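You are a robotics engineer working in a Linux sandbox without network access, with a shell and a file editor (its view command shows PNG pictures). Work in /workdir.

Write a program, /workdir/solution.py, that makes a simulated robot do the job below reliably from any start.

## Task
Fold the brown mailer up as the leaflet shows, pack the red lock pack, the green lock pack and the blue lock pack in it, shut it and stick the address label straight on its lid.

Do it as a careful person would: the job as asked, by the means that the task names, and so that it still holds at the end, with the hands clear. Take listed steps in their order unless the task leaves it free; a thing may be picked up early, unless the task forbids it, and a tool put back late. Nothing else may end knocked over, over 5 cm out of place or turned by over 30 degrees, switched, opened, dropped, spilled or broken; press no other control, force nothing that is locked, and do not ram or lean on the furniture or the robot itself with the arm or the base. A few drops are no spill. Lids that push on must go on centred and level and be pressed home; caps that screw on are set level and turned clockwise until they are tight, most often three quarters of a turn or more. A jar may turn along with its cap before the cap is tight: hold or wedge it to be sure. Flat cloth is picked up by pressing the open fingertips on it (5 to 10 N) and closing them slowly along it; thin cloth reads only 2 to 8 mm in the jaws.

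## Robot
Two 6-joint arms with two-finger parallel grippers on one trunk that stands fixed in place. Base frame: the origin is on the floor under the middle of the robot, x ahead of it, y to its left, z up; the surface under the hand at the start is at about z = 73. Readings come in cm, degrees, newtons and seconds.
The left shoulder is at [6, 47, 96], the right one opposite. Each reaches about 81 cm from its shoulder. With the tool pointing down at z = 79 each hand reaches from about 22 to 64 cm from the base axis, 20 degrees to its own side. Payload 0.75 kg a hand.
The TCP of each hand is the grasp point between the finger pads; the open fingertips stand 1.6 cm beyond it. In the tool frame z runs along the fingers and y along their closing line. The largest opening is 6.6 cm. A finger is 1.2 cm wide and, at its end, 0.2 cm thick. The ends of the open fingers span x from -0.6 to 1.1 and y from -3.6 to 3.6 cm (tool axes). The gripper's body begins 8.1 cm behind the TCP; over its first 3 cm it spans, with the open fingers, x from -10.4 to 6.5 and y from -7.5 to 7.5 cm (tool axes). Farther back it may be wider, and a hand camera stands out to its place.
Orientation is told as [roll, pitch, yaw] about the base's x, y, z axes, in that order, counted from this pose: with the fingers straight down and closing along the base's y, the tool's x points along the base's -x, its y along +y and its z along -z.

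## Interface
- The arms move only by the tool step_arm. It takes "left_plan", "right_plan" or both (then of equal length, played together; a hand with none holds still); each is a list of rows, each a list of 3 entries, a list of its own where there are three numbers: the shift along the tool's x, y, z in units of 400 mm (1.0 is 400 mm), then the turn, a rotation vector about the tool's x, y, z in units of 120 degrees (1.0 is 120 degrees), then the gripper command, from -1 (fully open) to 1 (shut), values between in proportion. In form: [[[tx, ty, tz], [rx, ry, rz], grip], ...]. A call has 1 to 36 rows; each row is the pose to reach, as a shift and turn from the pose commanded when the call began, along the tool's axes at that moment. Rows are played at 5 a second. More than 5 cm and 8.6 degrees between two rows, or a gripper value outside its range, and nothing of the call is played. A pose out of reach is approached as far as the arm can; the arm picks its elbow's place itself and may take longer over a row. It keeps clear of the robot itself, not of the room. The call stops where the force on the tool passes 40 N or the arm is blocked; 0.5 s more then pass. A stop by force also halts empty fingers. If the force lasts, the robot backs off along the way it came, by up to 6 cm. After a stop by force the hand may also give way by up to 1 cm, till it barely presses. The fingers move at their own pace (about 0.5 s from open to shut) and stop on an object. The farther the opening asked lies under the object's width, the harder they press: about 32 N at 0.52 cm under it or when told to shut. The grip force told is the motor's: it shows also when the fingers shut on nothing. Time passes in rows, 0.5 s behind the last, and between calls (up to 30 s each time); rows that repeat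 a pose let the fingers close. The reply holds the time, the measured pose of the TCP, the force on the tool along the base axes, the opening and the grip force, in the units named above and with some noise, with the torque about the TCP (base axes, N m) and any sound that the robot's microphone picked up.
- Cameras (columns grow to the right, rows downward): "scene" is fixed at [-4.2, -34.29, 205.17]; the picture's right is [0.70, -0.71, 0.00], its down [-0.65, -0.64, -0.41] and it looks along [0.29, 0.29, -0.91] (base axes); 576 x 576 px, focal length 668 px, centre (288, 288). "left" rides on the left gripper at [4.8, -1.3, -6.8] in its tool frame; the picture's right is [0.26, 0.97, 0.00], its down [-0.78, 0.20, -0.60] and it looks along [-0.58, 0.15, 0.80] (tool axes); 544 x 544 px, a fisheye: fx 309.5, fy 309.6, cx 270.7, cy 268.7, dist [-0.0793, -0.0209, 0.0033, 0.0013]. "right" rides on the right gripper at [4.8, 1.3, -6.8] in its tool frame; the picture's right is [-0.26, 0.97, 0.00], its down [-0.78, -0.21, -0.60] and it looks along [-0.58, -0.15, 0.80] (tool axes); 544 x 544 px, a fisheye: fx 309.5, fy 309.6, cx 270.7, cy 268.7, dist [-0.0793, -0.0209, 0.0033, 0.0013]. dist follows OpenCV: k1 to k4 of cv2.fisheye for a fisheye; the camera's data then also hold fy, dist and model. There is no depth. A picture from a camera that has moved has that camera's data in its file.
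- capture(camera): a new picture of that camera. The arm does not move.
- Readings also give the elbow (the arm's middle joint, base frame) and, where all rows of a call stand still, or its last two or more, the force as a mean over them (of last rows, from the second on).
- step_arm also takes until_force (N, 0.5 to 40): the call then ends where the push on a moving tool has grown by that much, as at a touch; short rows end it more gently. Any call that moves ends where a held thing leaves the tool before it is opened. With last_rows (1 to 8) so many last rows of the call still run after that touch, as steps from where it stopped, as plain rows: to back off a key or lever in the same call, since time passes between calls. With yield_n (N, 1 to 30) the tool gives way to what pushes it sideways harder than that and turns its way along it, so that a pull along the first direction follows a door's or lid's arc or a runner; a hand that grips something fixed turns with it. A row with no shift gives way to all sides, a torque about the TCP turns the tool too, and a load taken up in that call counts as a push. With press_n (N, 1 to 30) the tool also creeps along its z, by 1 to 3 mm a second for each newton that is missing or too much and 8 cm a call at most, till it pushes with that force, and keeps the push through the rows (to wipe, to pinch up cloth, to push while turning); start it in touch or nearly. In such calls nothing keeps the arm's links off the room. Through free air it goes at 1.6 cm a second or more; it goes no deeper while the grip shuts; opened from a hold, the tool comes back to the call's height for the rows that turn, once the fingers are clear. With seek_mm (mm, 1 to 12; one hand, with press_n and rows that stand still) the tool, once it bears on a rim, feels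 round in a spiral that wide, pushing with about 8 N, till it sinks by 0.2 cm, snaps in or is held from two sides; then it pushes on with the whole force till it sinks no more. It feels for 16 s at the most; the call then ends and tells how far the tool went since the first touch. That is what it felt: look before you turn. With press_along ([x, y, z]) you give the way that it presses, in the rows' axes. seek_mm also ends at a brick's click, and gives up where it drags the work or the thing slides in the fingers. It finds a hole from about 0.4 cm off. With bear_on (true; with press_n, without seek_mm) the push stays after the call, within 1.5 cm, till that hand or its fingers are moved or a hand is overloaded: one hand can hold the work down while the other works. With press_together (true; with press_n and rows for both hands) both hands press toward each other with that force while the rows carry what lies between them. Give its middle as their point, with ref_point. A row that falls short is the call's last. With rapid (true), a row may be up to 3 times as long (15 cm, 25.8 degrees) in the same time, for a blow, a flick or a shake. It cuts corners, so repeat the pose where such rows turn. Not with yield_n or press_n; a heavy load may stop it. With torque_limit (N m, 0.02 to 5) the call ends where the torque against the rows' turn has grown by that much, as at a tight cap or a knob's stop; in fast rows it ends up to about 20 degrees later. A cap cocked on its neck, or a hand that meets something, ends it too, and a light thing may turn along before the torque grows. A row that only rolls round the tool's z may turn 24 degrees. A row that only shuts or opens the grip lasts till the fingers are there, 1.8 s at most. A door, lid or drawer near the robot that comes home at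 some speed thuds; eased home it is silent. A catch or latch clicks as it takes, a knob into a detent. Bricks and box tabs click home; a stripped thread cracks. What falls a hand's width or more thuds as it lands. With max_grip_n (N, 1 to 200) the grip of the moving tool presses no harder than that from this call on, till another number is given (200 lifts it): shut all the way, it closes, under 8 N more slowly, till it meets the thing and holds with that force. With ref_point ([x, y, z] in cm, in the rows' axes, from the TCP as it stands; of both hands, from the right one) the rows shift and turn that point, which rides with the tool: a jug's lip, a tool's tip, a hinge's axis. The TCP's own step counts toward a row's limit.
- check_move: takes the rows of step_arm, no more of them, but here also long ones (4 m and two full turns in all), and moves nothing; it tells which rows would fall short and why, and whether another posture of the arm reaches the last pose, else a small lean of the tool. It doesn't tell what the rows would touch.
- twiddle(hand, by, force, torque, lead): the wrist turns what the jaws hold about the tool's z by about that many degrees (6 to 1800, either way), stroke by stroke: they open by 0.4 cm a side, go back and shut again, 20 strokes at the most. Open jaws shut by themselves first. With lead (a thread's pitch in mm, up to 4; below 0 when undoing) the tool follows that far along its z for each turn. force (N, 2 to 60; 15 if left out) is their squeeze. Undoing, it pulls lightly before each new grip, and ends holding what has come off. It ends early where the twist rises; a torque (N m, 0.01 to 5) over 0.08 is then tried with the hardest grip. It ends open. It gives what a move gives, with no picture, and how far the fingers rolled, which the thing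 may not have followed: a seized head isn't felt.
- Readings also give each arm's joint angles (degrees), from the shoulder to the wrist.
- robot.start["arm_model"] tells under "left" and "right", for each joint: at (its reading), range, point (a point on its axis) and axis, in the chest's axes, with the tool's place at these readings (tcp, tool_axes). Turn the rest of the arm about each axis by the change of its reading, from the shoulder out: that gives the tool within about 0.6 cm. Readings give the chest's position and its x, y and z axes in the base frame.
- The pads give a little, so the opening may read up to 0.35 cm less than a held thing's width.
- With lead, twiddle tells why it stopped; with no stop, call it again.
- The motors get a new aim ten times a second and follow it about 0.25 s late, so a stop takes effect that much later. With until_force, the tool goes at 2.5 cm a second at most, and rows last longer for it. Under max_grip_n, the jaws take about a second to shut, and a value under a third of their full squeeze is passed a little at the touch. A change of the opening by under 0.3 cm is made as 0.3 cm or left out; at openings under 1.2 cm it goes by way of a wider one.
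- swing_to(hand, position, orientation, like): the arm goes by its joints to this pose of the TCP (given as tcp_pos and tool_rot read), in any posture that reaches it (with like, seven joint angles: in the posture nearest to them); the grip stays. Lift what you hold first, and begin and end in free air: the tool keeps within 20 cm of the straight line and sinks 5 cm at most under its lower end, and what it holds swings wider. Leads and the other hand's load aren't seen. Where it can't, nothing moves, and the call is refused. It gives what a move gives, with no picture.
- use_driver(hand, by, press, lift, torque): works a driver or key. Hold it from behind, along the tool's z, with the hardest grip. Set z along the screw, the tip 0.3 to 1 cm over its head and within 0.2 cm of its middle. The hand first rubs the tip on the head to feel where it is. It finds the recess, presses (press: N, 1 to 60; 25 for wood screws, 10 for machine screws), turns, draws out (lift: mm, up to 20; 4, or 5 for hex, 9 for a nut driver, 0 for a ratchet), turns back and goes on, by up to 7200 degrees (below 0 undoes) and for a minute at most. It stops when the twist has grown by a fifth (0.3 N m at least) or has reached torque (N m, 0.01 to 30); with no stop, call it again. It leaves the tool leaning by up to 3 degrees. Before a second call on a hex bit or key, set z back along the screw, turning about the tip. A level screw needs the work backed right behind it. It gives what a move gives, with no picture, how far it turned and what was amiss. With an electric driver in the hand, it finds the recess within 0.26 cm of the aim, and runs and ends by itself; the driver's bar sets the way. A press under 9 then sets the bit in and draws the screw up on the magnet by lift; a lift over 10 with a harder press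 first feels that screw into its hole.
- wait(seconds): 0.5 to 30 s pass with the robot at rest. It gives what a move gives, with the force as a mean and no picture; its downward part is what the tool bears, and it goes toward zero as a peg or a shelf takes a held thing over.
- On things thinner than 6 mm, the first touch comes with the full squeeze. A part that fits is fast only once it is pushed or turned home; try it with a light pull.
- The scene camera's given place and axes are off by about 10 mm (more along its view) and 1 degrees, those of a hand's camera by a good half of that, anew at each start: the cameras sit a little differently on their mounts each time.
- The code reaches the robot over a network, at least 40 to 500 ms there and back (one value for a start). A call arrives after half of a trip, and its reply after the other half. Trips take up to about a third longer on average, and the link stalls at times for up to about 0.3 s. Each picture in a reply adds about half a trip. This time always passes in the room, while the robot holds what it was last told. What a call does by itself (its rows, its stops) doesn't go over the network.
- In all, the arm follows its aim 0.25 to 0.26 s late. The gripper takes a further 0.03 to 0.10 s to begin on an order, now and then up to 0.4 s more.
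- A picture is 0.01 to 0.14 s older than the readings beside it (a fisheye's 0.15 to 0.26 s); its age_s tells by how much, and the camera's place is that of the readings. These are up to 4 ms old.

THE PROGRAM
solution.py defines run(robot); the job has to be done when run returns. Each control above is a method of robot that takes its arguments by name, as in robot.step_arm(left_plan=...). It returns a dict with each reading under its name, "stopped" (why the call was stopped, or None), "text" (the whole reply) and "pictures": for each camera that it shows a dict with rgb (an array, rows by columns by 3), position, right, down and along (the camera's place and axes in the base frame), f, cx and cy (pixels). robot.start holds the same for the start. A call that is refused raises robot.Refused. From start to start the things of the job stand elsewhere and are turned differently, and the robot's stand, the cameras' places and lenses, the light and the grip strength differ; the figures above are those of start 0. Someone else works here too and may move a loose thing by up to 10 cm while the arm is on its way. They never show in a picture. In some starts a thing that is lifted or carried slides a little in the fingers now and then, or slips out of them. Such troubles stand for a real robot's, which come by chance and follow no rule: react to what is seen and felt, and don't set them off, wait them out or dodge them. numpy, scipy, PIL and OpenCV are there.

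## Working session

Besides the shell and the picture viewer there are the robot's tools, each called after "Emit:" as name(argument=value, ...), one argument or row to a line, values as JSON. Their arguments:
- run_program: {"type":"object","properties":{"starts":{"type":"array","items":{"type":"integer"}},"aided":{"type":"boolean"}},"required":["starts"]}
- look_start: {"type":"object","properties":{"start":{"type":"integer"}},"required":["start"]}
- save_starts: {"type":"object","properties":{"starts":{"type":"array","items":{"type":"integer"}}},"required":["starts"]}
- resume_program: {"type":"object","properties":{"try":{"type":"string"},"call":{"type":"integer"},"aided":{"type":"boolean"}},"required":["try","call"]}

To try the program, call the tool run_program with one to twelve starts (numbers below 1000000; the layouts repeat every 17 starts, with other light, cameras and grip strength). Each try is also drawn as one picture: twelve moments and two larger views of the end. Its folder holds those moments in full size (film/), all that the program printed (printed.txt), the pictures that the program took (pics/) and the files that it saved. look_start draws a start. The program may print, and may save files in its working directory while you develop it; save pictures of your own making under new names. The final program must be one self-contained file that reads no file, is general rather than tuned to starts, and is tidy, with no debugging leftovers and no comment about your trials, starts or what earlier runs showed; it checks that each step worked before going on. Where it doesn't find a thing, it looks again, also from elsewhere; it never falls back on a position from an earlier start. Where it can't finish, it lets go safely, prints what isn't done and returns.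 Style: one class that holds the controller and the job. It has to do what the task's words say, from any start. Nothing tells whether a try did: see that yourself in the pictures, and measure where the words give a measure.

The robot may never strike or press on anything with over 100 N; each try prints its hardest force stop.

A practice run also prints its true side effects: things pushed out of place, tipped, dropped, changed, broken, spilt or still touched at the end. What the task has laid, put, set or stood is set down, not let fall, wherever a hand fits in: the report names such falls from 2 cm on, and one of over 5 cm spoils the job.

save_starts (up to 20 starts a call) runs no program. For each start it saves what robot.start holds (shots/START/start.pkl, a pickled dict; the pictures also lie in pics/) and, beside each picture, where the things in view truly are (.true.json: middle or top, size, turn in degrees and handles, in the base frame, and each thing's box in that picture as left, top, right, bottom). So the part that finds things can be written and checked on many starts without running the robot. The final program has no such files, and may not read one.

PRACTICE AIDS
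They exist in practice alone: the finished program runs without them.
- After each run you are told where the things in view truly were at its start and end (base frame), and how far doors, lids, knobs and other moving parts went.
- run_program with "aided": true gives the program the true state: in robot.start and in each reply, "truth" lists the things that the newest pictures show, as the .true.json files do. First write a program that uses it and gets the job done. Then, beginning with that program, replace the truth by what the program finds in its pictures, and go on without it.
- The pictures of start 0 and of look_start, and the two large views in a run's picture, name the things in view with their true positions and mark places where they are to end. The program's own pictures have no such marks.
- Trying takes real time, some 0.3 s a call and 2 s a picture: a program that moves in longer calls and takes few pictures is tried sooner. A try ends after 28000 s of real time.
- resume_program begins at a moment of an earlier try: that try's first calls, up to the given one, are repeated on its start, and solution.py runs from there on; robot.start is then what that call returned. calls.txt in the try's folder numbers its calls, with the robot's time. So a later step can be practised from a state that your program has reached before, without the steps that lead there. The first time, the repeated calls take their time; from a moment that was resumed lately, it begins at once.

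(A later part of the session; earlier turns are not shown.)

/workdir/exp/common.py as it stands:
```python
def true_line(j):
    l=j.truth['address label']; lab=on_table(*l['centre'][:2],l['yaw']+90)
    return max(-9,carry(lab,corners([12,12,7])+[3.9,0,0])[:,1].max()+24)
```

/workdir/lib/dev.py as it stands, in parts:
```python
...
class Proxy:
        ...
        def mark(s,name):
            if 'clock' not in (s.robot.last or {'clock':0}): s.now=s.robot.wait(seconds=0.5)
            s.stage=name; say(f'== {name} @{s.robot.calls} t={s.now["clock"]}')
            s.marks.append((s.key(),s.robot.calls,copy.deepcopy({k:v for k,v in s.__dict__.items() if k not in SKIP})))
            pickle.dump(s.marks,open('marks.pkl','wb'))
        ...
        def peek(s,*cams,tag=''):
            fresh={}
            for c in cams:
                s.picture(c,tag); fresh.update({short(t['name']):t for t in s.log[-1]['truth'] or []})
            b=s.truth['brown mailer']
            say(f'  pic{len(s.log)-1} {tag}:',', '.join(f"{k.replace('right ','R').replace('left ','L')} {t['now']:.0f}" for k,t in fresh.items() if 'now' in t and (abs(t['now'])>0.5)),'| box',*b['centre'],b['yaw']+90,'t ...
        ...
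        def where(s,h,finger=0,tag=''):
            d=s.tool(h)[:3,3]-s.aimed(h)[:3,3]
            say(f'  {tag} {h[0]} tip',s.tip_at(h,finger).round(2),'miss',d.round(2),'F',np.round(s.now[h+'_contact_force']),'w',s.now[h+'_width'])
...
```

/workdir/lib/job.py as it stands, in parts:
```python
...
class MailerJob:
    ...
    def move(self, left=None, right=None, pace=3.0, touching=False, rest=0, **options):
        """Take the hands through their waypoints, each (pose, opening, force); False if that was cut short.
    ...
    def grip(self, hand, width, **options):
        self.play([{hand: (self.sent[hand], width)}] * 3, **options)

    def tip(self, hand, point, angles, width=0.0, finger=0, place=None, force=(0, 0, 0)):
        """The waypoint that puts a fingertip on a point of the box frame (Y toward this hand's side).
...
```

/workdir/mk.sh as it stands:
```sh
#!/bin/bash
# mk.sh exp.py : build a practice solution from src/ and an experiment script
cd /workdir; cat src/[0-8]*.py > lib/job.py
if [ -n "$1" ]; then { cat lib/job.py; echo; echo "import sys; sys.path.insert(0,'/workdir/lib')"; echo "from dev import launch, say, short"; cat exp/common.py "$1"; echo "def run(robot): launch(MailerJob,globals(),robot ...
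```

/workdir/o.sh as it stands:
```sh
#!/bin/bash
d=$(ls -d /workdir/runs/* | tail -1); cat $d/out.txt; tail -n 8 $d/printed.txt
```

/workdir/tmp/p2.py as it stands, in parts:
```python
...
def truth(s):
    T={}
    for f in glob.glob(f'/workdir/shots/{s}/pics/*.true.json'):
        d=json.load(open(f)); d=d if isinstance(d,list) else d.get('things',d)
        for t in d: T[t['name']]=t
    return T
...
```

View /workdir/tmp/a.png

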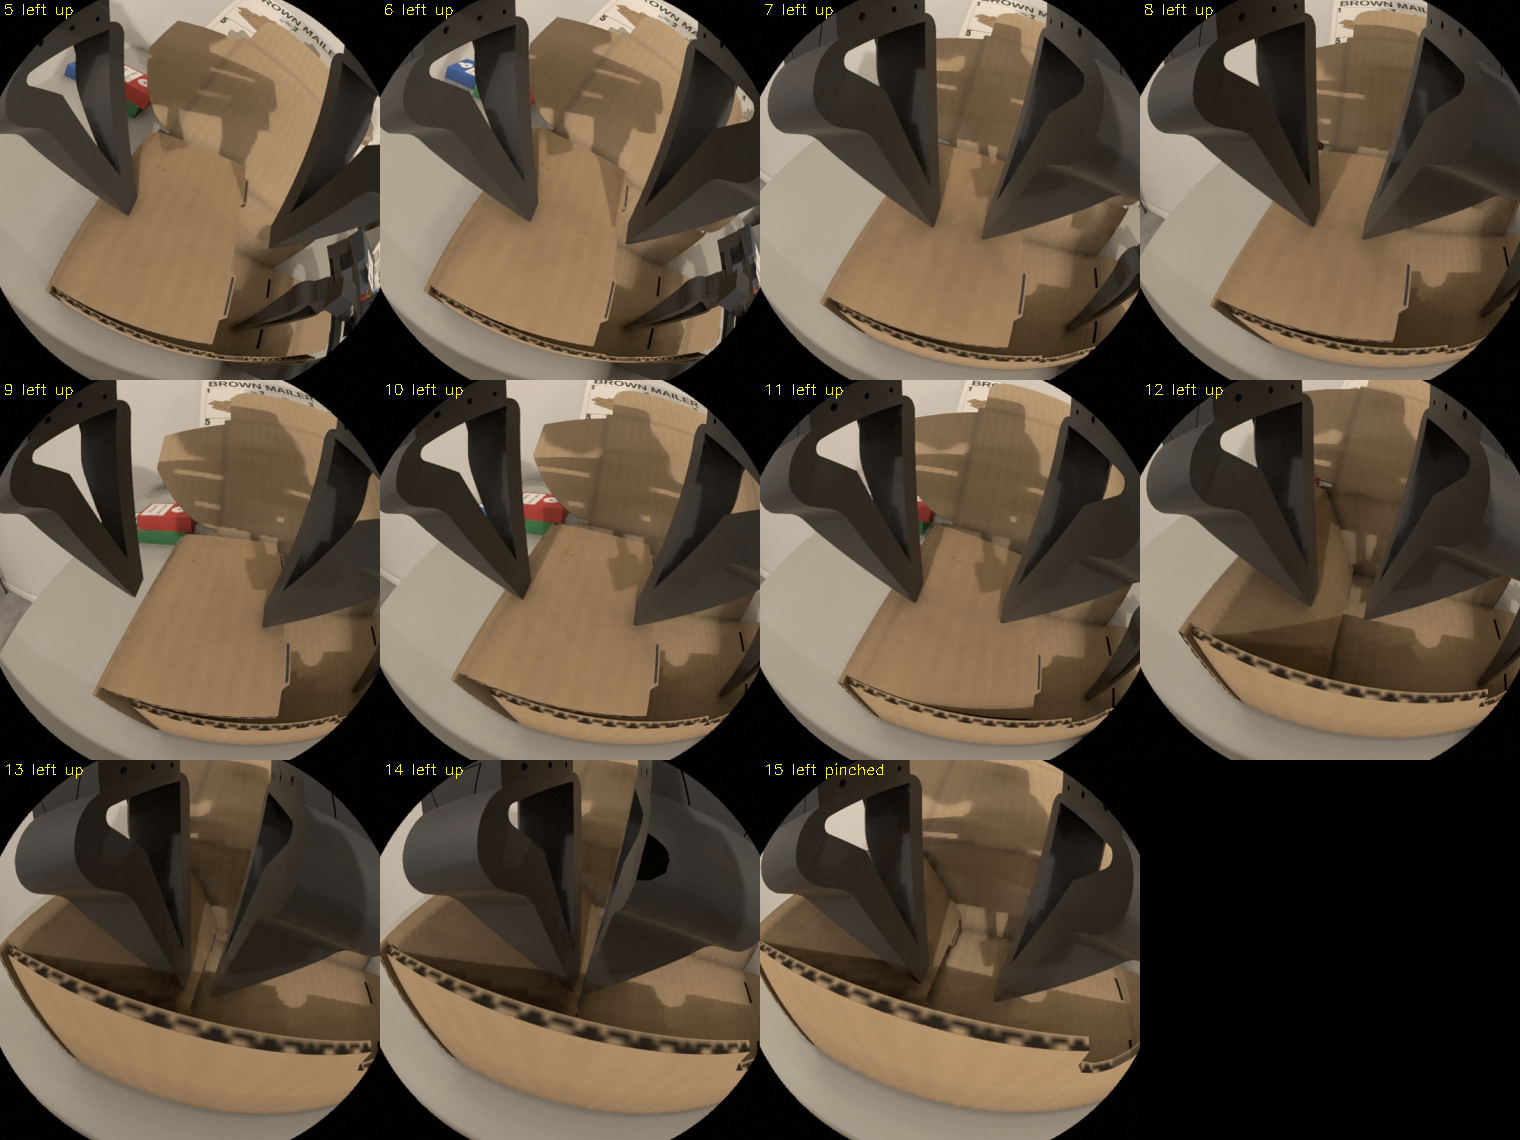

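View /workdir/tmp/leaf.png

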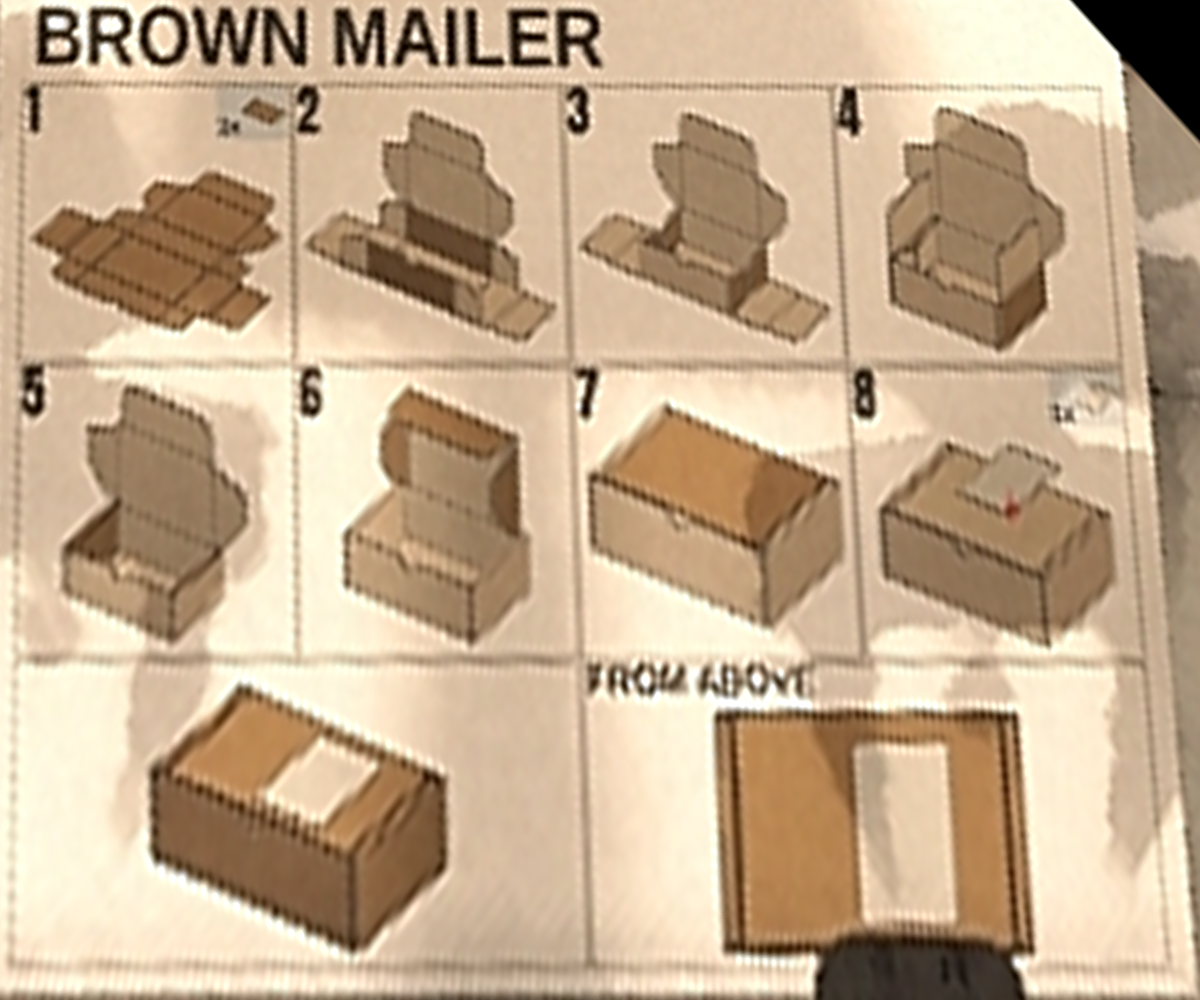

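```bash
cd /workdir && cat > exp/e32.py <<'EOF'
def CL(j,h,y,z,lean,w,f,F=(0,0,0)): return j.tip(h,[-0.8,y,z],[lean,np.interp(lean,[0,25],[-14,-8]),0],w,f,force=F)
def script(j):
    h='left'; o='right'
    C=[(8.0,7.7,30,6.6,-1),(7.4,7.2,28,6,-1),(6.9,6.9,25,4,-1),(6.8,6.6,20,3,-1)]
    D=[(6.8,6.6,5,2,-1),(4.8,6.3,-5,2,1),(5.0,6.1,-5,6.6,1)]
    E=[(5.2,5.0,3,6.6,1),(5.8,3.8,3,4.8,1),(7.0,2.6,0,2.9,1),(8.3,2.0,0,1.2,1)]
    def run(P,each=False,pace=1):
        for Q in ([[p] for p in P] if each else [P]):
            j.move(**{h:[CL(j,h,*p) for p in Q]},pace=pace,touching=True,rest=1); j.where(h,Q[-1][-1],np.round(Q[-1][:2],1)); j.peek(h)
    run(C); run(D[:2]); run(D[2:]); run(E,True)
    j.grip(h,0.3); j.where(h,1); j.peek(h); j.mark('pinched')
    j.grip(h,3); j.peek(h)
EOF
./mk.sh exp/e32.py
```

```text
(no output)
```

Emit:
resume_program(
  try="062",
  call=254,
  aided=true,
)

```text
refused: try: one of 051_start4, 052_start4, 053_start4, 054_start4, 055_start4, 056_start4, 057_start4, 058_start4, 059_start4, 060_start4, 061_start4, 062_start4
```

```bash
cd /workdir && ./o.sh; python3 lib/view.py - "range(len(L))" 5 300
```

```text
resumed 0.03 056_start4 left ears
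   r tip [-2.67  4.92  0.27] miss [-0.36  0.07 -0.02] F [-10. -12.  21.] w 3.5
  [17.6  0.6] l tip [-0.75 17.74  0.45] miss [ 0.06  0.15 -0.15] F [-5.  4.  4.] w 6.6
  pic0 : Linner 22, Ltop 2, Louter 2, front 92, Rfront ear -16, Lfront ear 73, Lback ear 75, Rtop 1, back 88 | box 38.3 2.7 73.1 1.0 tilt 0
  [16.8  3.5] l tip [-0.75 17.    3.17] miss [ 0.03  0.21 -0.3 ] F [ -0.   2. -10.] w 6.6
  pic1 : Linner 23, Ltop 5, front 88, Rfront ear -11, Louter 17, Lfront ear 74, Lback ear 75, Rtop 1, back 88 | box 38.3 2.7 73.1 1.0 tilt 0
  [14.3  6.6] l tip [-0.64 14.8   6.28] miss [ 0.17  0.42 -0.3 ] F [ 0.  2. -7.] w 6.6
  pic2 : Linner 25, Ltop 6, front 88, Rfront ear -11, Louter 43, Lfront ear 84, Lback ear 79, Rtop 1, Lwing 8 | box 38.4 2.8 73.1 0.0 tilt 0
  [8.9 8.3] l tip [-0.62  9.33  7.99] miss [ 0.18  0.39 -0.32] F [-3.  6.  2.] w 6.6
  pic3 : Linner 23, Ltop 4, front 91, Rfront ear -11, Louter 87, Lfront ear 89, Lback ear 89, Rtop 1, Lwing 8, back 82 | box 38.4 2.8 73.1 0.0 tilt 0
== up @254 t=604.5
  [8.  7.7] l tip [-0.59  8.31  7.63] miss [ 0.21  0.29 -0.09] F [-4.  6.  8.] w 6.6
  pic4 : Linner 35, Ltop 16, front 91, Rfront ear -11, Louter 90, Lfront ear 90, Lback ear 90, Rtop 1, Lwing 8 | box 38.4 2.8 73.1 0.0 tilt 0
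  [7.4 7.2] l tip [-0.5   7.72  7.26] miss [0.27 0.31 0.05] F [-7.  8.  7.] w 5.98
  pic5 : Linner 38, Ltop 36, front 91, Rfront ear -11, Louter 90, Lfront ear 90, Lback ear 90, Rtop 1, back 82 | box 38.5 2.7 73.1 0.0 tilt 0
  [6.9 6.9] l tip [-0.43  6.85  7.1 ] miss [ 0.34 -0.    0.2 ] F [-4.  6.  5.] w 3.94
  pic6 : Linner 40, Ltop 43, front 92, Rfront ear -11, Louter 90, Lfront ear 90, Lback ear 90, back 82, Rtop 1 | box 38.5 2.7 73.1 0.0 tilt 0
  [6.9 6.9] l tip [-0.34  7.    6.98] miss [0.44 0.12 0.07] F [-4.  6.  5.] w 1.97
  pic7 : Linner 39, Ltop 51, front 92, Rfront ear -11, Louter 86, Lfront ear 89, Lback ear 89, back 82, Rtop 1, Lwing 8, lid -31, Rback ear -42 | box 38.5 2.8 73.1 0.0 tilt 0
  [4.8 6.8] l tip [-0.54  5.01  6.72] miss [ 0.25  0.18 -0.07] F [-4.  8.  3.] w 1.97
  pic8 : Linner 40, Ltop 57, front 92, Rfront ear -11, Louter 85, Lfront ear 89, Lback ear 88, back 82, Rtop 1, Lwing 8, lid -31, Rback ear -42 | box 38.5 2.8 73.1 0.0 tilt 0
  [4.8 6.8] l tip [-0.74  4.97  6.76] miss [ 0.05  0.16 -0.02] F [  8. -11.  -3.] w 5.41
  pic9 : Linner 40, Ltop 63, front 92, Rfront ear -11, Louter 77, Lfront ear 89, Lback ear 87, Rtop 1, Lwing 8, back 82 | box 38.5 2.8 73.1 0.0 tilt 0
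  [5.1 5.3] l tip [-0.76  4.79  6.38] miss [ 0.04 -0.28  1.07] F [ 2. -6.  8.] w 4.62
  pic10 : Linner 27, Ltop 78, Lfront ear 89, Louter 78, front 92, Rfront ear -11, Lback ear 95, Rtop 1, back 82 | box 38.5 2.8 73.1 0.0 tilt 0
   !269 [619.0] stopped in row 3 (left hand): the force on the tool passed its limit at 51 N (the readings are from after the stop); the commanded pose is now the measured one
  [5.9 3.5] l tip [-0.86  4.48  6.48] miss [0. 0. 0.] F [-2.  2.  5.] w 3.5
  pic11 : Linner 10, Ltop 88, Louter 90, front 91, Lfront ear 90, Rfront ear -11, Lback ear 121, back 88, Rtop 1, Lwing 8 | box 38.5 2.8 73.1 0.0 tilt 0
  [7.1 2.4] l tip [-1.    4.89  3.99] miss [-0.18 -2.22  1.53] F [ 1. -9. 17.] w 2.14
  pic12 : Linner 52, Ltop 100, Louter 90, Lfront ear 90, Lback ear 90, front 91, Rfront ear -11, back 88, Rtop 1, Lwing 8, Rback ear -42 | box 38.5 2.8 73.2 0.0 tilt 0
  [8.4 2. ] l tip [-0.69  8.07  2.12] miss [ 0.12 -0.29  0.12] F [ 4. -7. -1.] w 1.05
  pic13 : Linner 50, Rfront ear -11, Lfront ear 90, Louter 89, Ltop 98, Lback ear 89, front 91, Rtop 1, back 88, Rinner 24, Rback ear -42, lid -32 | box 38.8 6.3 73.1 0.0 tilt 0
   l tip [-0.66  8.48  2.13] miss [ 0.14 -0.27  0.13] F [ 4. -4. -1.] w 0.27
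  pic14 : Linner 46, Rfront ear -11, Lfront ear 90, Louter 89, Ltop 97, Lback ear 89, front 91, Rtop 1, back 88, Rinner 24, Rback ear -42, lid -32 | box 38.9 6.4 73.1 0.0 tilt 0
== pinched @277 t=626.9
  pic15 : Rfront ear -11, Linner 46, Lfront ear 90, front 91, Louter 89, Ltop 98, Lback ear 89, Rtop 1, back 87, Rinner 24, Rback ear -42, lid -32 | box 38.9 7.8 73.1 1.0 tilt 0
end @279 t=628.4
```

View /workdir/tmp/a.png

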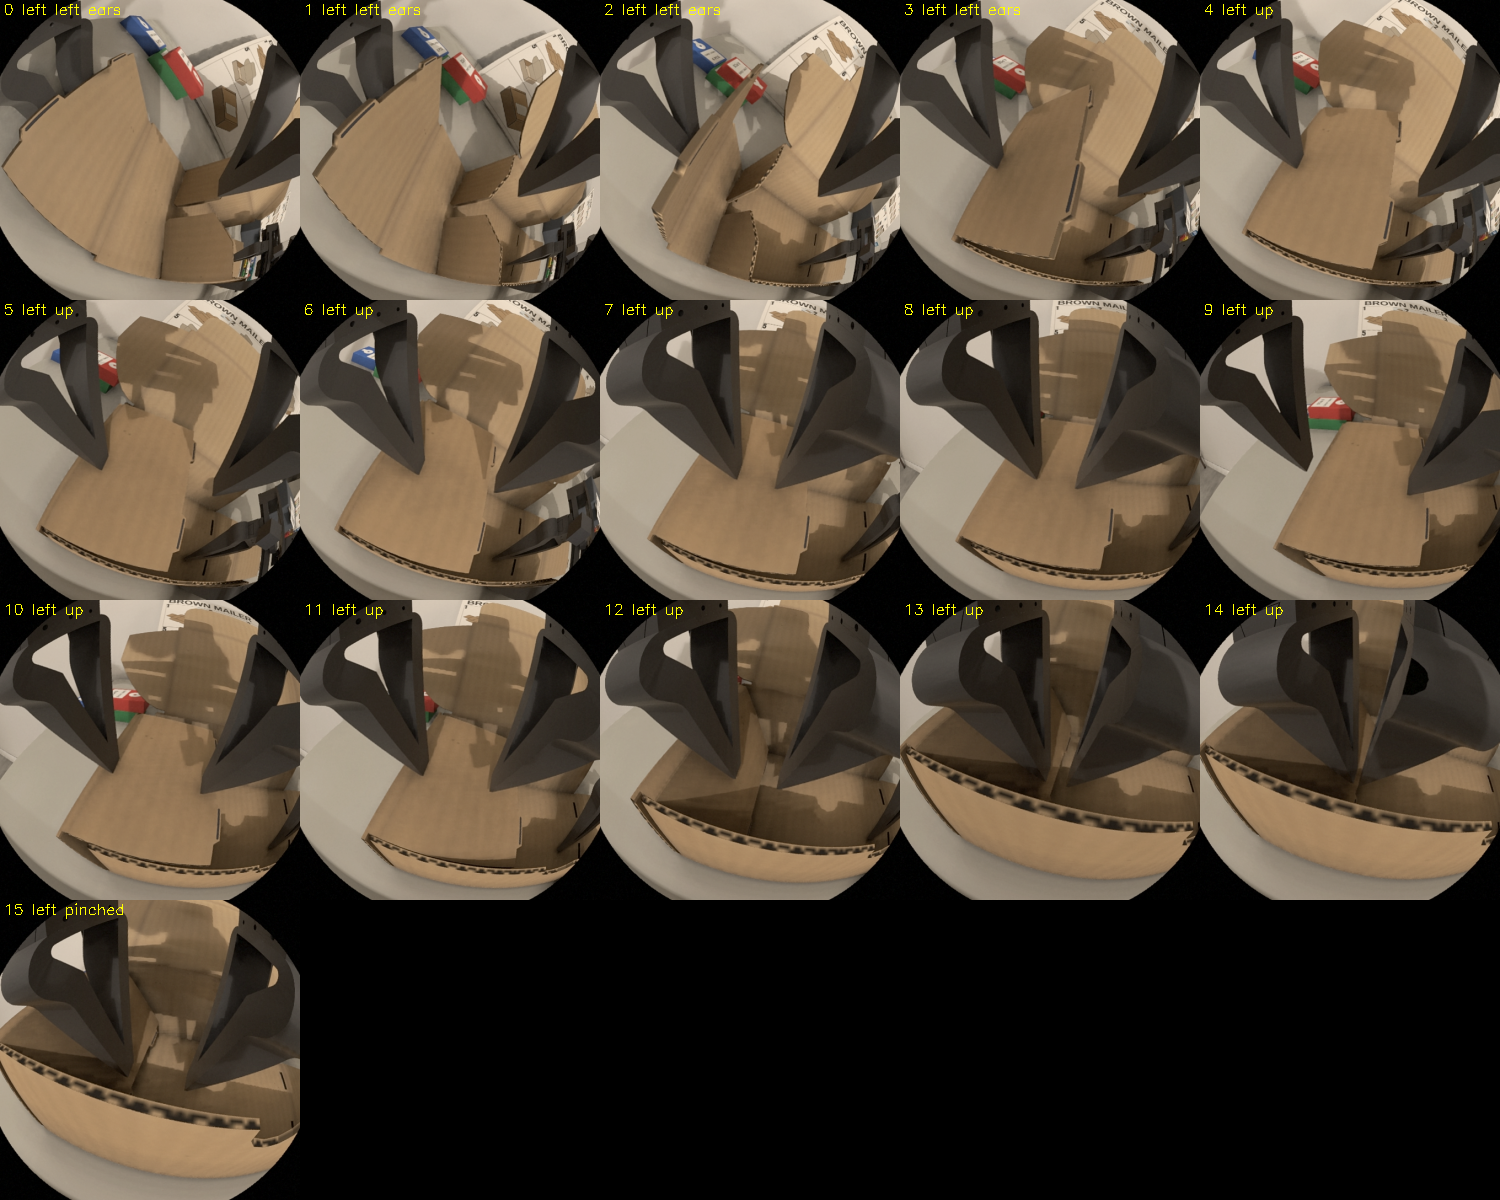

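Emit:
resume_program(
  try="062_start4",
  call=254,
  aided=true,
)

```text
start 4: the program ran to its end; ended at 625 s after 19 calls; force stops 3, the hardest at 40 N; side effects: order box left inner is still touched; picture: runs/063_start4/film.png
truly, at the start (base frame, cm): brown mailer middle [28.7, -3.6, 73.1], turned -103.0 degrees; red lock pack middle [26.3, 26.7, 74.0], turned -96.0 degrees; brown mailer inside top [29.1, -3.6, 73.3], turned -103.0 degrees; green lock pack middle [37.5, 25.1, 74.0], turned 89.0 degrees; blue lock pack middle [45.9, 14.7, 74.0], turned -88.0 degrees; address label middle [49.5, -35.0, 80.5], turned -111.0 degrees; brown mailer left inner wall middle [33.1, 15.4, 73.1], turned to 0.0 degrees (shut 90.0, open 0.0); brown mailer left wall top middle [32.3, 12.0, 73.1], turned to 0.0 degrees (shut 90.0, open 0.0); brown mailer left back ear middle [40.0, 5.7, 73.1], turned to 0.0 degrees (shut 90.0, open 0.0); brown mailer left outer wall middle [31.5, 8.6, 73.1], turned to -0.0 degrees (shut 90.0, open 0.0); brown mailer right back ear middle [34.7, -16.9, 73.1], turned to 0.0 degrees (shut 90.0, open 0.0); brown mailer left lid wing middle [48.6, 2.6, 73.1], turned to 0.0 degrees (shut 90.0, open 0.0); brown mailer right outer wall middle [25.8, -15.7, 73.1], turned to -0.0 degrees (shut 90.0, open 0.0); brown mailer right wall top middle [25.0, -19.1, 73.1], turned to 0.0 degrees (shut 90.0, open 0.0); brown mailer back wall middle [37.5, -5.6, 73.1], turned to -0.0 degrees (shut 90.0, open 0.0); brown mailer right inner wall middle [24.3, -22.5, 73.1], turned to 0.0 degrees (shut 90.0, open 0.0)
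truly, at the end (base frame, cm): brown mailer middle [39.7, -0.3, 73.1], turned -90.0 degrees; red lock pack middle [55.7, 18.9, 76.0], turned 180.0 degrees; brown mailer inside top [40.1, -0.3, 73.3], turned -90.0 degrees; green lock pack middle [55.7, 19.8, 74.0], turned -179.0 degrees; blue lock pack middle [56.9, 27.0, 74.0], turned 0.0 degrees; address label middle [49.5, -35.0, 80.5], turned -111.0 degrees; brown mailer left inner wall middle [39.7, 13.9, 76.9], turned to 16.9 degrees (shut 90.0, open 0.0); brown mailer front wall middle [33.8, -0.3, 76.3], turned to 89.6 degrees (shut 90.0, open 0.0); brown mailer left front ear middle [36.3, 9.4, 76.2], turned to 73.4 degrees (shut 90.0, open 0.0); brown mailer left back ear middle [43.3, 9.4, 76.4], turned to 75.1 degrees (shut 90.0, open 0.0); brown mailer left outer wall middle [39.7, 12.2, 73.3], turned to 2.5 degrees (shut 90.0, open 0.0); brown mailer right front ear middle [33.3, -11.9, 76.2], turned to -11.3 degrees (shut 90.0, open 0.0); brown mailer right outer wall middle [39.7, -12.8, 73.2], turned to 0.0 degrees (shut 90.0, open 0.0); brown mailer back wall middle [45.9, -0.3, 76.3], turned to 84.7 degrees (shut 90.0, open 0.0); brown mailer left lid wing middle [49.4, 10.2, 84.2], turned to 8.2 degrees (shut 90.0, open 0.0); brown mailer right wall top middle [39.7, -16.3, 73.2], turned to 0.4 degrees (shut 90.0, open 0.0)
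truly, parts that move: brown mailer left inner wall turns from 90 (shut) to 0 (open) degrees: 0 at the start, 0 to 41 on the way, 16.9 at the end; brown mailer left wall top turns from 90 (shut) to 0 (open) degrees: 0 at the start, -0.2 to 113.3 on the way, 95.2 at the end; brown mailer left back ear turns from 90 (shut) to 0 (open) degrees: 0 at the start, 0 to 97.4 on the way, 75.1 at the end; brown mailer left outer wall turns from 90 (shut) to 0 (open) degrees: -0 at the start, -0 to 87.9 on the way, 2.5 at the end; brown mailer right back ear turns from 90 (shut) to 0 (open) degrees: 0 at the start, -42.6 to 0 on the way, -42.3 at the end; brown mailer left lid wing turns from 90 (shut) to 0 (open) degrees: 0 at the start, 0 to 8.2 on the way, 8.2 at the end; brown mailer right outer wall turns from 90 (shut) to 0 (open) degrees: -0 at the start, -0 to 0.3 on the way, 0 at the end; brown mailer right wall top turns from 90 (shut) to 0 (open) degrees: 0 at the start, 0 to 1 on the way, 0.4 at the end
```

```bash
cd /workdir && ./o.sh; python3 lib/view.py - "range(len(L))" 5 280
```

```text
resumed 0.03 062_start4 up
  [6.8 6.6] l tip [-0.46  6.79  6.72] miss [ 0.32 -0.03  0.12] F [-5.  7.  6.] w 3.03
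  pic0 : Linner 41, Ltop 53, front 92, Rfront ear -11, Louter 88, Lfront ear 90, Lback ear 89, back 82, Rtop 1, Lwing 8 | box 38.4 2.8 73.1 0.0 tilt 0
  [4.8 6.3] l tip [-0.39  5.02  6.27] miss [ 0.4   0.22 -0.02] F [-3.  8.  4.] w 2.01
  pic1 : Linner 38, Ltop 67, front 92, Louter 83, Rfront ear -11, Lfront ear 89, Lback ear 88, back 82, Rtop 1, Lwing 8, lid -31, Rback ear -42 | box 38.4 2.8 73.1 0.0 tilt 0
  [5.  6.1] l tip [-0.59  5.5   5.92] miss [ 0.22  0.47 -0.13] F [  8. -10.  -2.] w 6.6
  pic2 : Linner 33, Lfront ear 88, Ltop 62, front 92, Rfront ear -11, Louter 45, Lback ear 78, Rtop 1, Lwing 8 | box 38.4 2.8 73.1 0.0 tilt 0
  [5.2 5. ] l tip [-0.61  5.48  5.72] miss [0.19 0.27 0.74] F [ 0. -2.  9.] w 6.6
  pic3 : Linner 26, Lfront ear 88, Ltop 90, Louter 38, Lback ear 76, front 92, Rfront ear -11, Rtop 1, Lwing 8 | box 38.4 2.8 73.1 0.0 tilt 0
   !263 [614.5] stopped in row 3 (left hand): the force on the tool passed its limit at 40 N (the readings are from after the stop); the commanded pose is now the measured one
  [5.8 3.8] l tip [-0.09  6.28  5.85] miss [0. 0. 0.] F [ 0. -1.  6.] w 4.86
  pic4 : Linner 9, Lfront ear 88, Ltop 104, Louter 45, front 92, Lback ear 92, Rfront ear -11, Rtop 1, Lwing 8 | box 38.7 2.6 73.1 -1.0 tilt 0
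   !265 [616.5] stopped in row 4 (left hand): the force on the tool passed its limit at 40 N (the readings are from after the stop); the commanded pose is now the measured one
  [7.  2.6] l tip [0.49 6.45 5.82] miss [0. 0. 0.] F [-12.  15.  31.] w 3.64
  pic5 : Linner 13, Lfront ear 86, Ltop 104, front 90, Louter 42, Lback ear 92, Rfront ear -11, Rtop 1, Lwing 8 | box 39.1 1.9 73.1 -2.0 tilt 0
   !267 [618.5] stopped in row 5 (left hand): the force on the tool passed its limit at 40 N (the readings are from after the stop); the commanded pose is now the measured one
  [8.3 2. ] l tip [0.86 8.06 4.81] miss [0. 0. 0.] F [ 3. -2. -1.] w 2.01
  pic6 : Linner 19, Lfront ear 80, front 90, Lback ear 75, Louter 12, Ltop 109, Rfront ear -11, Lwing 8, back 85, Rtop 1 | box 39.4 1.0 73.1 -1.0 tilt 0
   l tip [1.11 9.08 4.81] miss [0.23 0.41 0.02] F [0. 4. 1.] w 0.82
  pic7 : Linner 16, front 90, Lfront ear 73, Lback ear 75, Ltop 107, Rfront ear -11, Lwing 8, back 85, Rback ear -42 | box 39.6 -0.1 73.1 -1.0 tilt 0
== pinched @271 t=622.5
  pic8 : Linner 17, front 90, Lfront ear 73, Lback ear 75, Louter 2, Rfront ear -11, back 85, Lwing 8, Rback ear -42 | box 39.7 -0.3 73.1 0.0 tilt 0
end @273 t=624.0
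```

View /workdir/tmp/a.png

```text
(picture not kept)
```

```bash
cd /workdir && cat > exp/e32.py <<'EOF'
def CL(j,h,y,z,lean,w,f,F=(0,0,0)): return j.tip(h,[-0.8,y,z],[lean,np.interp(lean,[0,25],[-14,-8]),0],w,f,force=F)
def script(j):
    h='left'; o='right'
    C=[(8.0,7.7,30,6.6,-1),(7.4,7.2,28,5,-1),(6.9,6.9,25,2,-1),(6.7,6.6,15,1.3,-1)]
    D=[(5.0,6.2,0,1.3,1),(4.7,5.7,-17,1.3,1)]
    D2=[(4.7,5.7,-17,6.6,1)]
    E=[(4.8,5.4,8,6.6,1),(5.6,3.9,3,4.8,1),(7.0,2.6,0,2.9,1),(8.3,2.0,0,1.2,1)]
    def run(P,each=False,pace=1):
        for Q in ([[p] for p in P] if each else [P]):
            j.move(**{h:[CL(j,h,*p) for p in Q]},pace=pace,touching=True,rest=1); j.where(h,Q[-1][-1],np.round(Q[-1][:2],1)); j.peek(h)
    run(C); run(D,True); run(D2,pace=0.3); run(E[:1]); j.mark('over')
    j.move(**{o:j.tip(o,[-2.3,5,0.3],[19,3,-90],4.3,1,force=(0,0,-14))},touching=True,rest=1)
    run(E[1:],True,0.6)
    j.grip(h,0.3); j.where(h,1); j.peek(h); j.mark('pinched')
    j.grip(h,3); j.peek(h)
EOF
./mk.sh exp/e32.py
```

```text
(no output)
```

Emit:
resume_program(
  try="062_start4",
  call=254,
  aided=true,
)

```text
start 4: the program ran to its end; ended at 632 s after 23 calls; force stops 3, the hardest at 44 N; side effects: none; picture: runs/064_start4/film.png
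truly, at the start (base frame, cm): brown mailer middle [28.7, -3.6, 73.1], turned -103.0 degrees; red lock pack middle [26.3, 26.7, 74.0], turned -96.0 degrees; brown mailer inside top [29.1, -3.6, 73.3], turned -103.0 degrees; green lock pack middle [37.5, 25.1, 74.0], turned 89.0 degrees; blue lock pack middle [45.9, 14.7, 74.0], turned -88.0 degrees; address label middle [49.5, -35.0, 80.5], turned -111.0 degrees; brown mailer left inner wall middle [33.1, 15.4, 73.1], turned to 0.0 degrees (shut 90.0, open 0.0); brown mailer left wall top middle [32.3, 12.0, 73.1], turned to 0.0 degrees (shut 90.0, open 0.0); brown mailer left back ear middle [40.0, 5.7, 73.1], turned to 0.0 degrees (shut 90.0, open 0.0); brown mailer left outer wall middle [31.5, 8.6, 73.1], turned to -0.0 degrees (shut 90.0, open 0.0); brown mailer right back ear middle [34.7, -16.9, 73.1], turned to 0.0 degrees (shut 90.0, open 0.0); brown mailer left lid wing middle [48.6, 2.6, 73.1], turned to 0.0 degrees (shut 90.0, open 0.0); brown mailer right outer wall middle [25.8, -15.7, 73.1], turned to -0.0 degrees (shut 90.0, open 0.0); brown mailer right wall top middle [25.0, -19.1, 73.1], turned to 0.0 degrees (shut 90.0, open 0.0); brown mailer back wall middle [37.5, -5.6, 73.1], turned to -0.0 degrees (shut 90.0, open 0.0); brown mailer right inner wall middle [24.3, -22.5, 73.1], turned to 0.0 degrees (shut 90.0, open 0.0)
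truly, at the end (base frame, cm): brown mailer middle [39.7, -5.2, 73.2], turned -90.0 degrees; red lock pack middle [55.7, 18.9, 76.0], turned 180.0 degrees; brown mailer inside top [40.1, -5.2, 73.3], turned -90.0 degrees; green lock pack middle [55.7, 19.8, 74.0], turned -179.0 degrees; blue lock pack middle [56.9, 27.0, 74.0], turned 0.0 degrees; address label middle [49.5, -35.0, 80.5], turned -111.0 degrees; brown mailer front wall middle [33.6, -5.2, 76.3], turned to 87.1 degrees (shut 90.0, open 0.0); brown mailer left inner wall middle [39.6, 10.6, 78.4], turned to 20.5 degrees (shut 90.0, open 0.0); brown mailer left wall top middle [39.6, 10.4, 75.0], turned to 53.5 degrees (shut 90.0, open 0.0); brown mailer left outer wall middle [39.6, 7.2, 73.9], turned to 14.0 degrees (shut 90.0, open 0.0); brown mailer left front ear middle [36.1, 4.5, 76.3], turned to 73.1 degrees (shut 90.0, open 0.0); brown mailer left back ear middle [43.4, 4.5, 76.4], turned to 74.8 degrees (shut 90.0, open 0.0); brown mailer back wall middle [45.9, -5.2, 76.3], turned to 83.8 degrees (shut 90.0, open 0.0); brown mailer left lid wing middle [49.6, 5.3, 84.2], turned to 8.2 degrees (shut 90.0, open 0.0); brown mailer right front ear middle [33.1, -16.8, 76.1], turned to -11.4 degrees (shut 90.0, open 0.0); brown mailer right outer wall middle [39.7, -17.7, 73.2], turned to -0.0 degrees (shut 90.0, open 0.0)
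truly, parts that move: brown mailer left inner wall turns from 90 (shut) to 0 (open) degrees: 0 at the start, 0 to 41.8 on the way, 20.5 at the end; brown mailer left wall top turns from 90 (shut) to 0 (open) degrees: 0 at the start, 0 to 94.7 on the way, 53.5 at the end; brown mailer left back ear turns from 90 (shut) to 0 (open) degrees: 0 at the start, 0 to 78.3 on the way, 74.8 at the end; brown mailer left outer wall turns from 90 (shut) to 0 (open) degrees: -0 at the start, -0 to 88.6 on the way, 14 at the end; brown mailer right back ear turns from 90 (shut) to 0 (open) degrees: 0 at the start, -42.4 to 0 on the way, -42.3 at the end; brown mailer left lid wing turns from 90 (shut) to 0 (open) degrees: 0 at the start, 0 to 8.2 on the way, 8.2 at the end; brown mailer right outer wall turns from 90 (shut) to 0 (open) degrees: -0 at the start, -0 to 0.3 on the way, -0 at the end; brown mailer right wall top turns from 90 (shut) to 0 (open) degrees: 0 at the start, 0 to 0.9 on the way, 0.3 at the end
```

```bash
cd /workdir && ./o.sh; python3 lib/view.py - "range(len(L))" 5 280
```

```text
resumed 0.03 062_start4 up
  [6.7 6.6] l tip [-0.36  6.79  7.82] miss [ 0.36 -0.88  1.53] F [-6.  6. 20.] w 3.43
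  pic0 : Linner 20, Ltop 48, front 92, Rfront ear -11, Louter 88, Lfront ear 90, Rtop 1, back 82, Lwing 8, lid -31 | box 38.4 2.8 73.1 0.0 tilt 0
  [5.  6.2] l tip [-0.39  4.2   6.89] miss [ 0.42 -0.01  0.7 ] F [-6. 10. 15.] w 2.89
  pic1 : Linner 12, Ltop 84, front 92, Rfront ear -11, Lfront ear 89, Louter 76, back 82, Rtop 1, Lwing 8, lid -31, Rback ear -42, Rinner 24 | box 38.4 2.8 73.1 0.0 tilt 0
  [4.7 5.7] l tip [-0.47  4.52  5.98] miss [ 0.32 -0.15  0.28] F [-3.  8.  7.] w 1.36
  pic2 : Linner 42, front 92, Rfront ear -11, Ltop 68, Lfront ear 89, Louter 73, back 83, Rtop 1, lid -32, Lwing 8, Rback ear -42, Rinner 24 | box 38.4 2.8 73.1 0.0 tilt 0
  [4.7 5.7] l tip [-0.72  4.94  5.35] miss [ 0.12  0.19 -0.32] F [  7. -12.  -3.] w 6.56
  pic3 : Linner 30, Lfront ear 88, front 92, Rfront ear -11, Lback ear 78, Ltop 66, Louter 42, Rtop 1, back 83 | box 38.4 2.8 73.1 0.0 tilt 0
  [4.8 5.4] l tip [-0.62  4.86  6.61] miss [0.18 0.06 1.2 ] F [-2.  1. 15.] w 6.6
  pic4 : Linner 26, Lfront ear 88, front 92, Rfront ear -11, Ltop 91, Louter 37, Rtop 1, Lwing 8, back 83 | box 38.5 2.8 73.1 0.0 tilt 0
== over @265 t=618.3
   !267 [620.9] stopped in row 3 (left hand): the force on the tool passed its limit at 40 N (the readings are from after the stop); the commanded pose is now the measured one
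  [5.6 3.9] l tip [-0.11  5.28  6.37] miss [0. 0. 0.] F [ 3. -4.  6.] w 4.86
  pic5 : Linner 22, Lfront ear 86, Ltop 94, front 87, Rfront ear -11, Louter 46, Rtop 1, Lwing 8, back 83 | box 38.8 2.4 73.1 -1.0 tilt 0
   !269 [623.5] stopped in row 6 (left hand): the force on the tool passed its limit at 40 N (the readings are from after the stop); the commanded pose is now the measured one
  [7.  2.6] l tip [0.19 6.15 6.19] miss [0. 0. 0.] F [-0. -0.  3.] w 3.64
  pic6 : Linner 24, Lfront ear 84, Ltop 92, front 87, Louter 46, Rfront ear -11, Rtop 1, Lwing 8, back 84, Rback ear -42 | box 39.0 2.1 73.1 -2.0 tilt 0
   !271 [626.0] stopped in row 7 (left hand): the force on the tool passed its limit at 44 N (the readings are from after the stop); the commanded pose is now the measured one
  [8.3 2. ] l tip [0.4  6.52 6.14] miss [0. 0. 0.] F [-0. -1.  0.] w 2.79
  pic7 : Linner 25, Lfront ear 84, front 87, Ltop 93, Louter 43, Rfront ear -11, Lwing 8, Rtop 1, back 84, Rback ear -42 | box 39.2 1.7 73.1 -2.0 tilt 0
   !273 [628.4] stopped in row 3 (left hand): the held thing left the tool; the commanded pose is now the measured one
   l tip [0.65 7.92 6.12] miss [0.21 0.15 0.03] F [-1.  2. -0.] w 0.27
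  pic8 : front 87, Linner 22, Ltop 65, Lfront ear 73, Louter 1, Lback ear 75, back 84, Lwing 8, Rfront ear -11, lid -32, Rback ear -42 | box 39.7 -5.2 73.2 0.0 tilt 0
== pinched @275 t=630.0
  pic9 : front 87, Linner 20, Ltop 54, Louter 14, Lfront ear 73, Lback ear 75, back 84, Lwing 8, Rfront ear -11, lid -32 | box 39.7 -5.2 73.2 0.0 tilt 0
end @277 t=631.6
```

View /workdir/tmp/a.png

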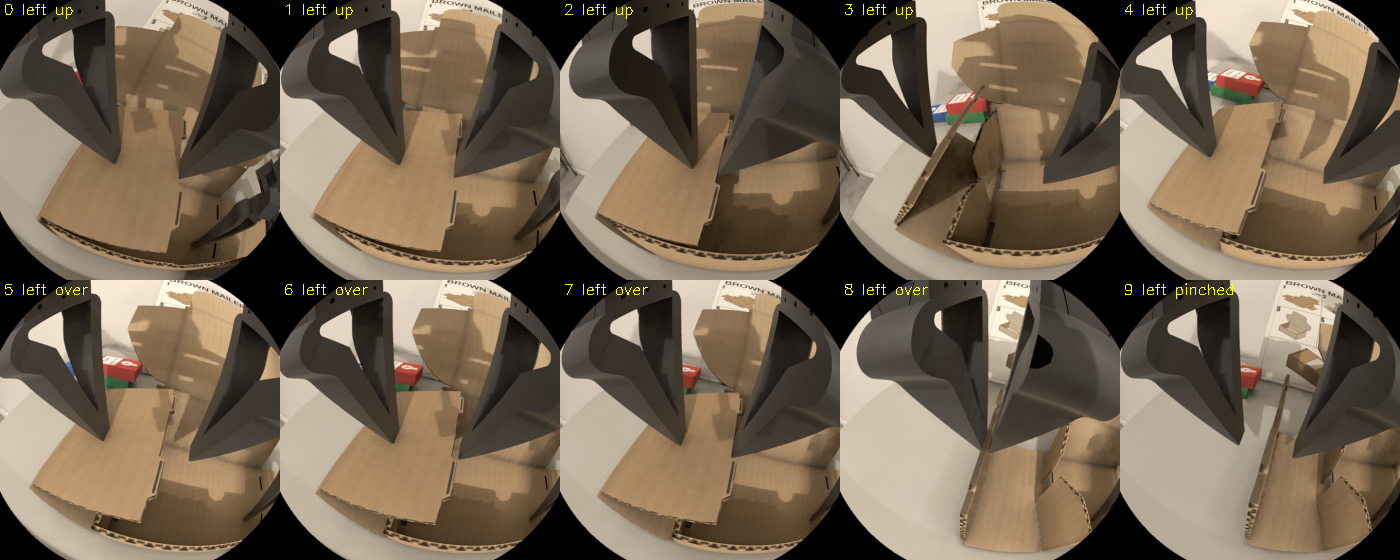

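```bash
cd /workdir && cat > exp/e32.py <<'EOF'
def CL(j,h,y,z,lean,w,f,F=(0,0,0)): return j.tip(h,[-0.8,y,z],[lean,np.interp(lean,[0,25],[-14,-8]),0],w,f,force=F)
def script(j):
    h='left'; o='right'
    C=[(8.0,7.7,30,6.6,-1),(7.4,7.2,30,6.6,-1),(6.9,6.7,30,6.6,-1)]
    D=[(6.7,6.6,25,0.4,-1),(5.9,6.3,-20,0.4,1)]
    D2=[(5.7,6.2,-20,6.6,1)]
    E=[(5.4,5.6,10,6.6,1),(5.3,4.8,3,4.6,1),(5.9,3.6,0,3.7,1),(7.1,2.4,0,2.4,1),(8.3,1.8,0,1.2,1)]
    def run(P,each=False,pace=1):
        for Q in ([[p] for p in P] if each else [P]):
            j.move(**{h:[CL(j,h,*p) for p in Q]},pace=pace,touching=True,rest=1); j.where(h,Q[-1][-1],np.round(Q[-1][:2],1)); j.peek(h)
    run(C); run(D[:1],pace=0.4); run(D[1:]); run(D2,pace=0.3); run(E[:1]); j.mark('over')
    if j.truth['left outer']['now']<60: return
    run(E[1:2],True,0.6)
    j.move(**{o:j.tip(o,[-2.3,5,0.3],[19,3,-90],4.3,1,force=(0,0,-14))},touching=True,rest=1)
    run(E[2:],True,0.6)
    j.grip(h,0.3); j.where(h,1); j.peek(h); j.mark('pinched')
    j.grip(h,3); j.peek(h)
EOF
./mk.sh exp/e32.py
```

```text
(no output)
```

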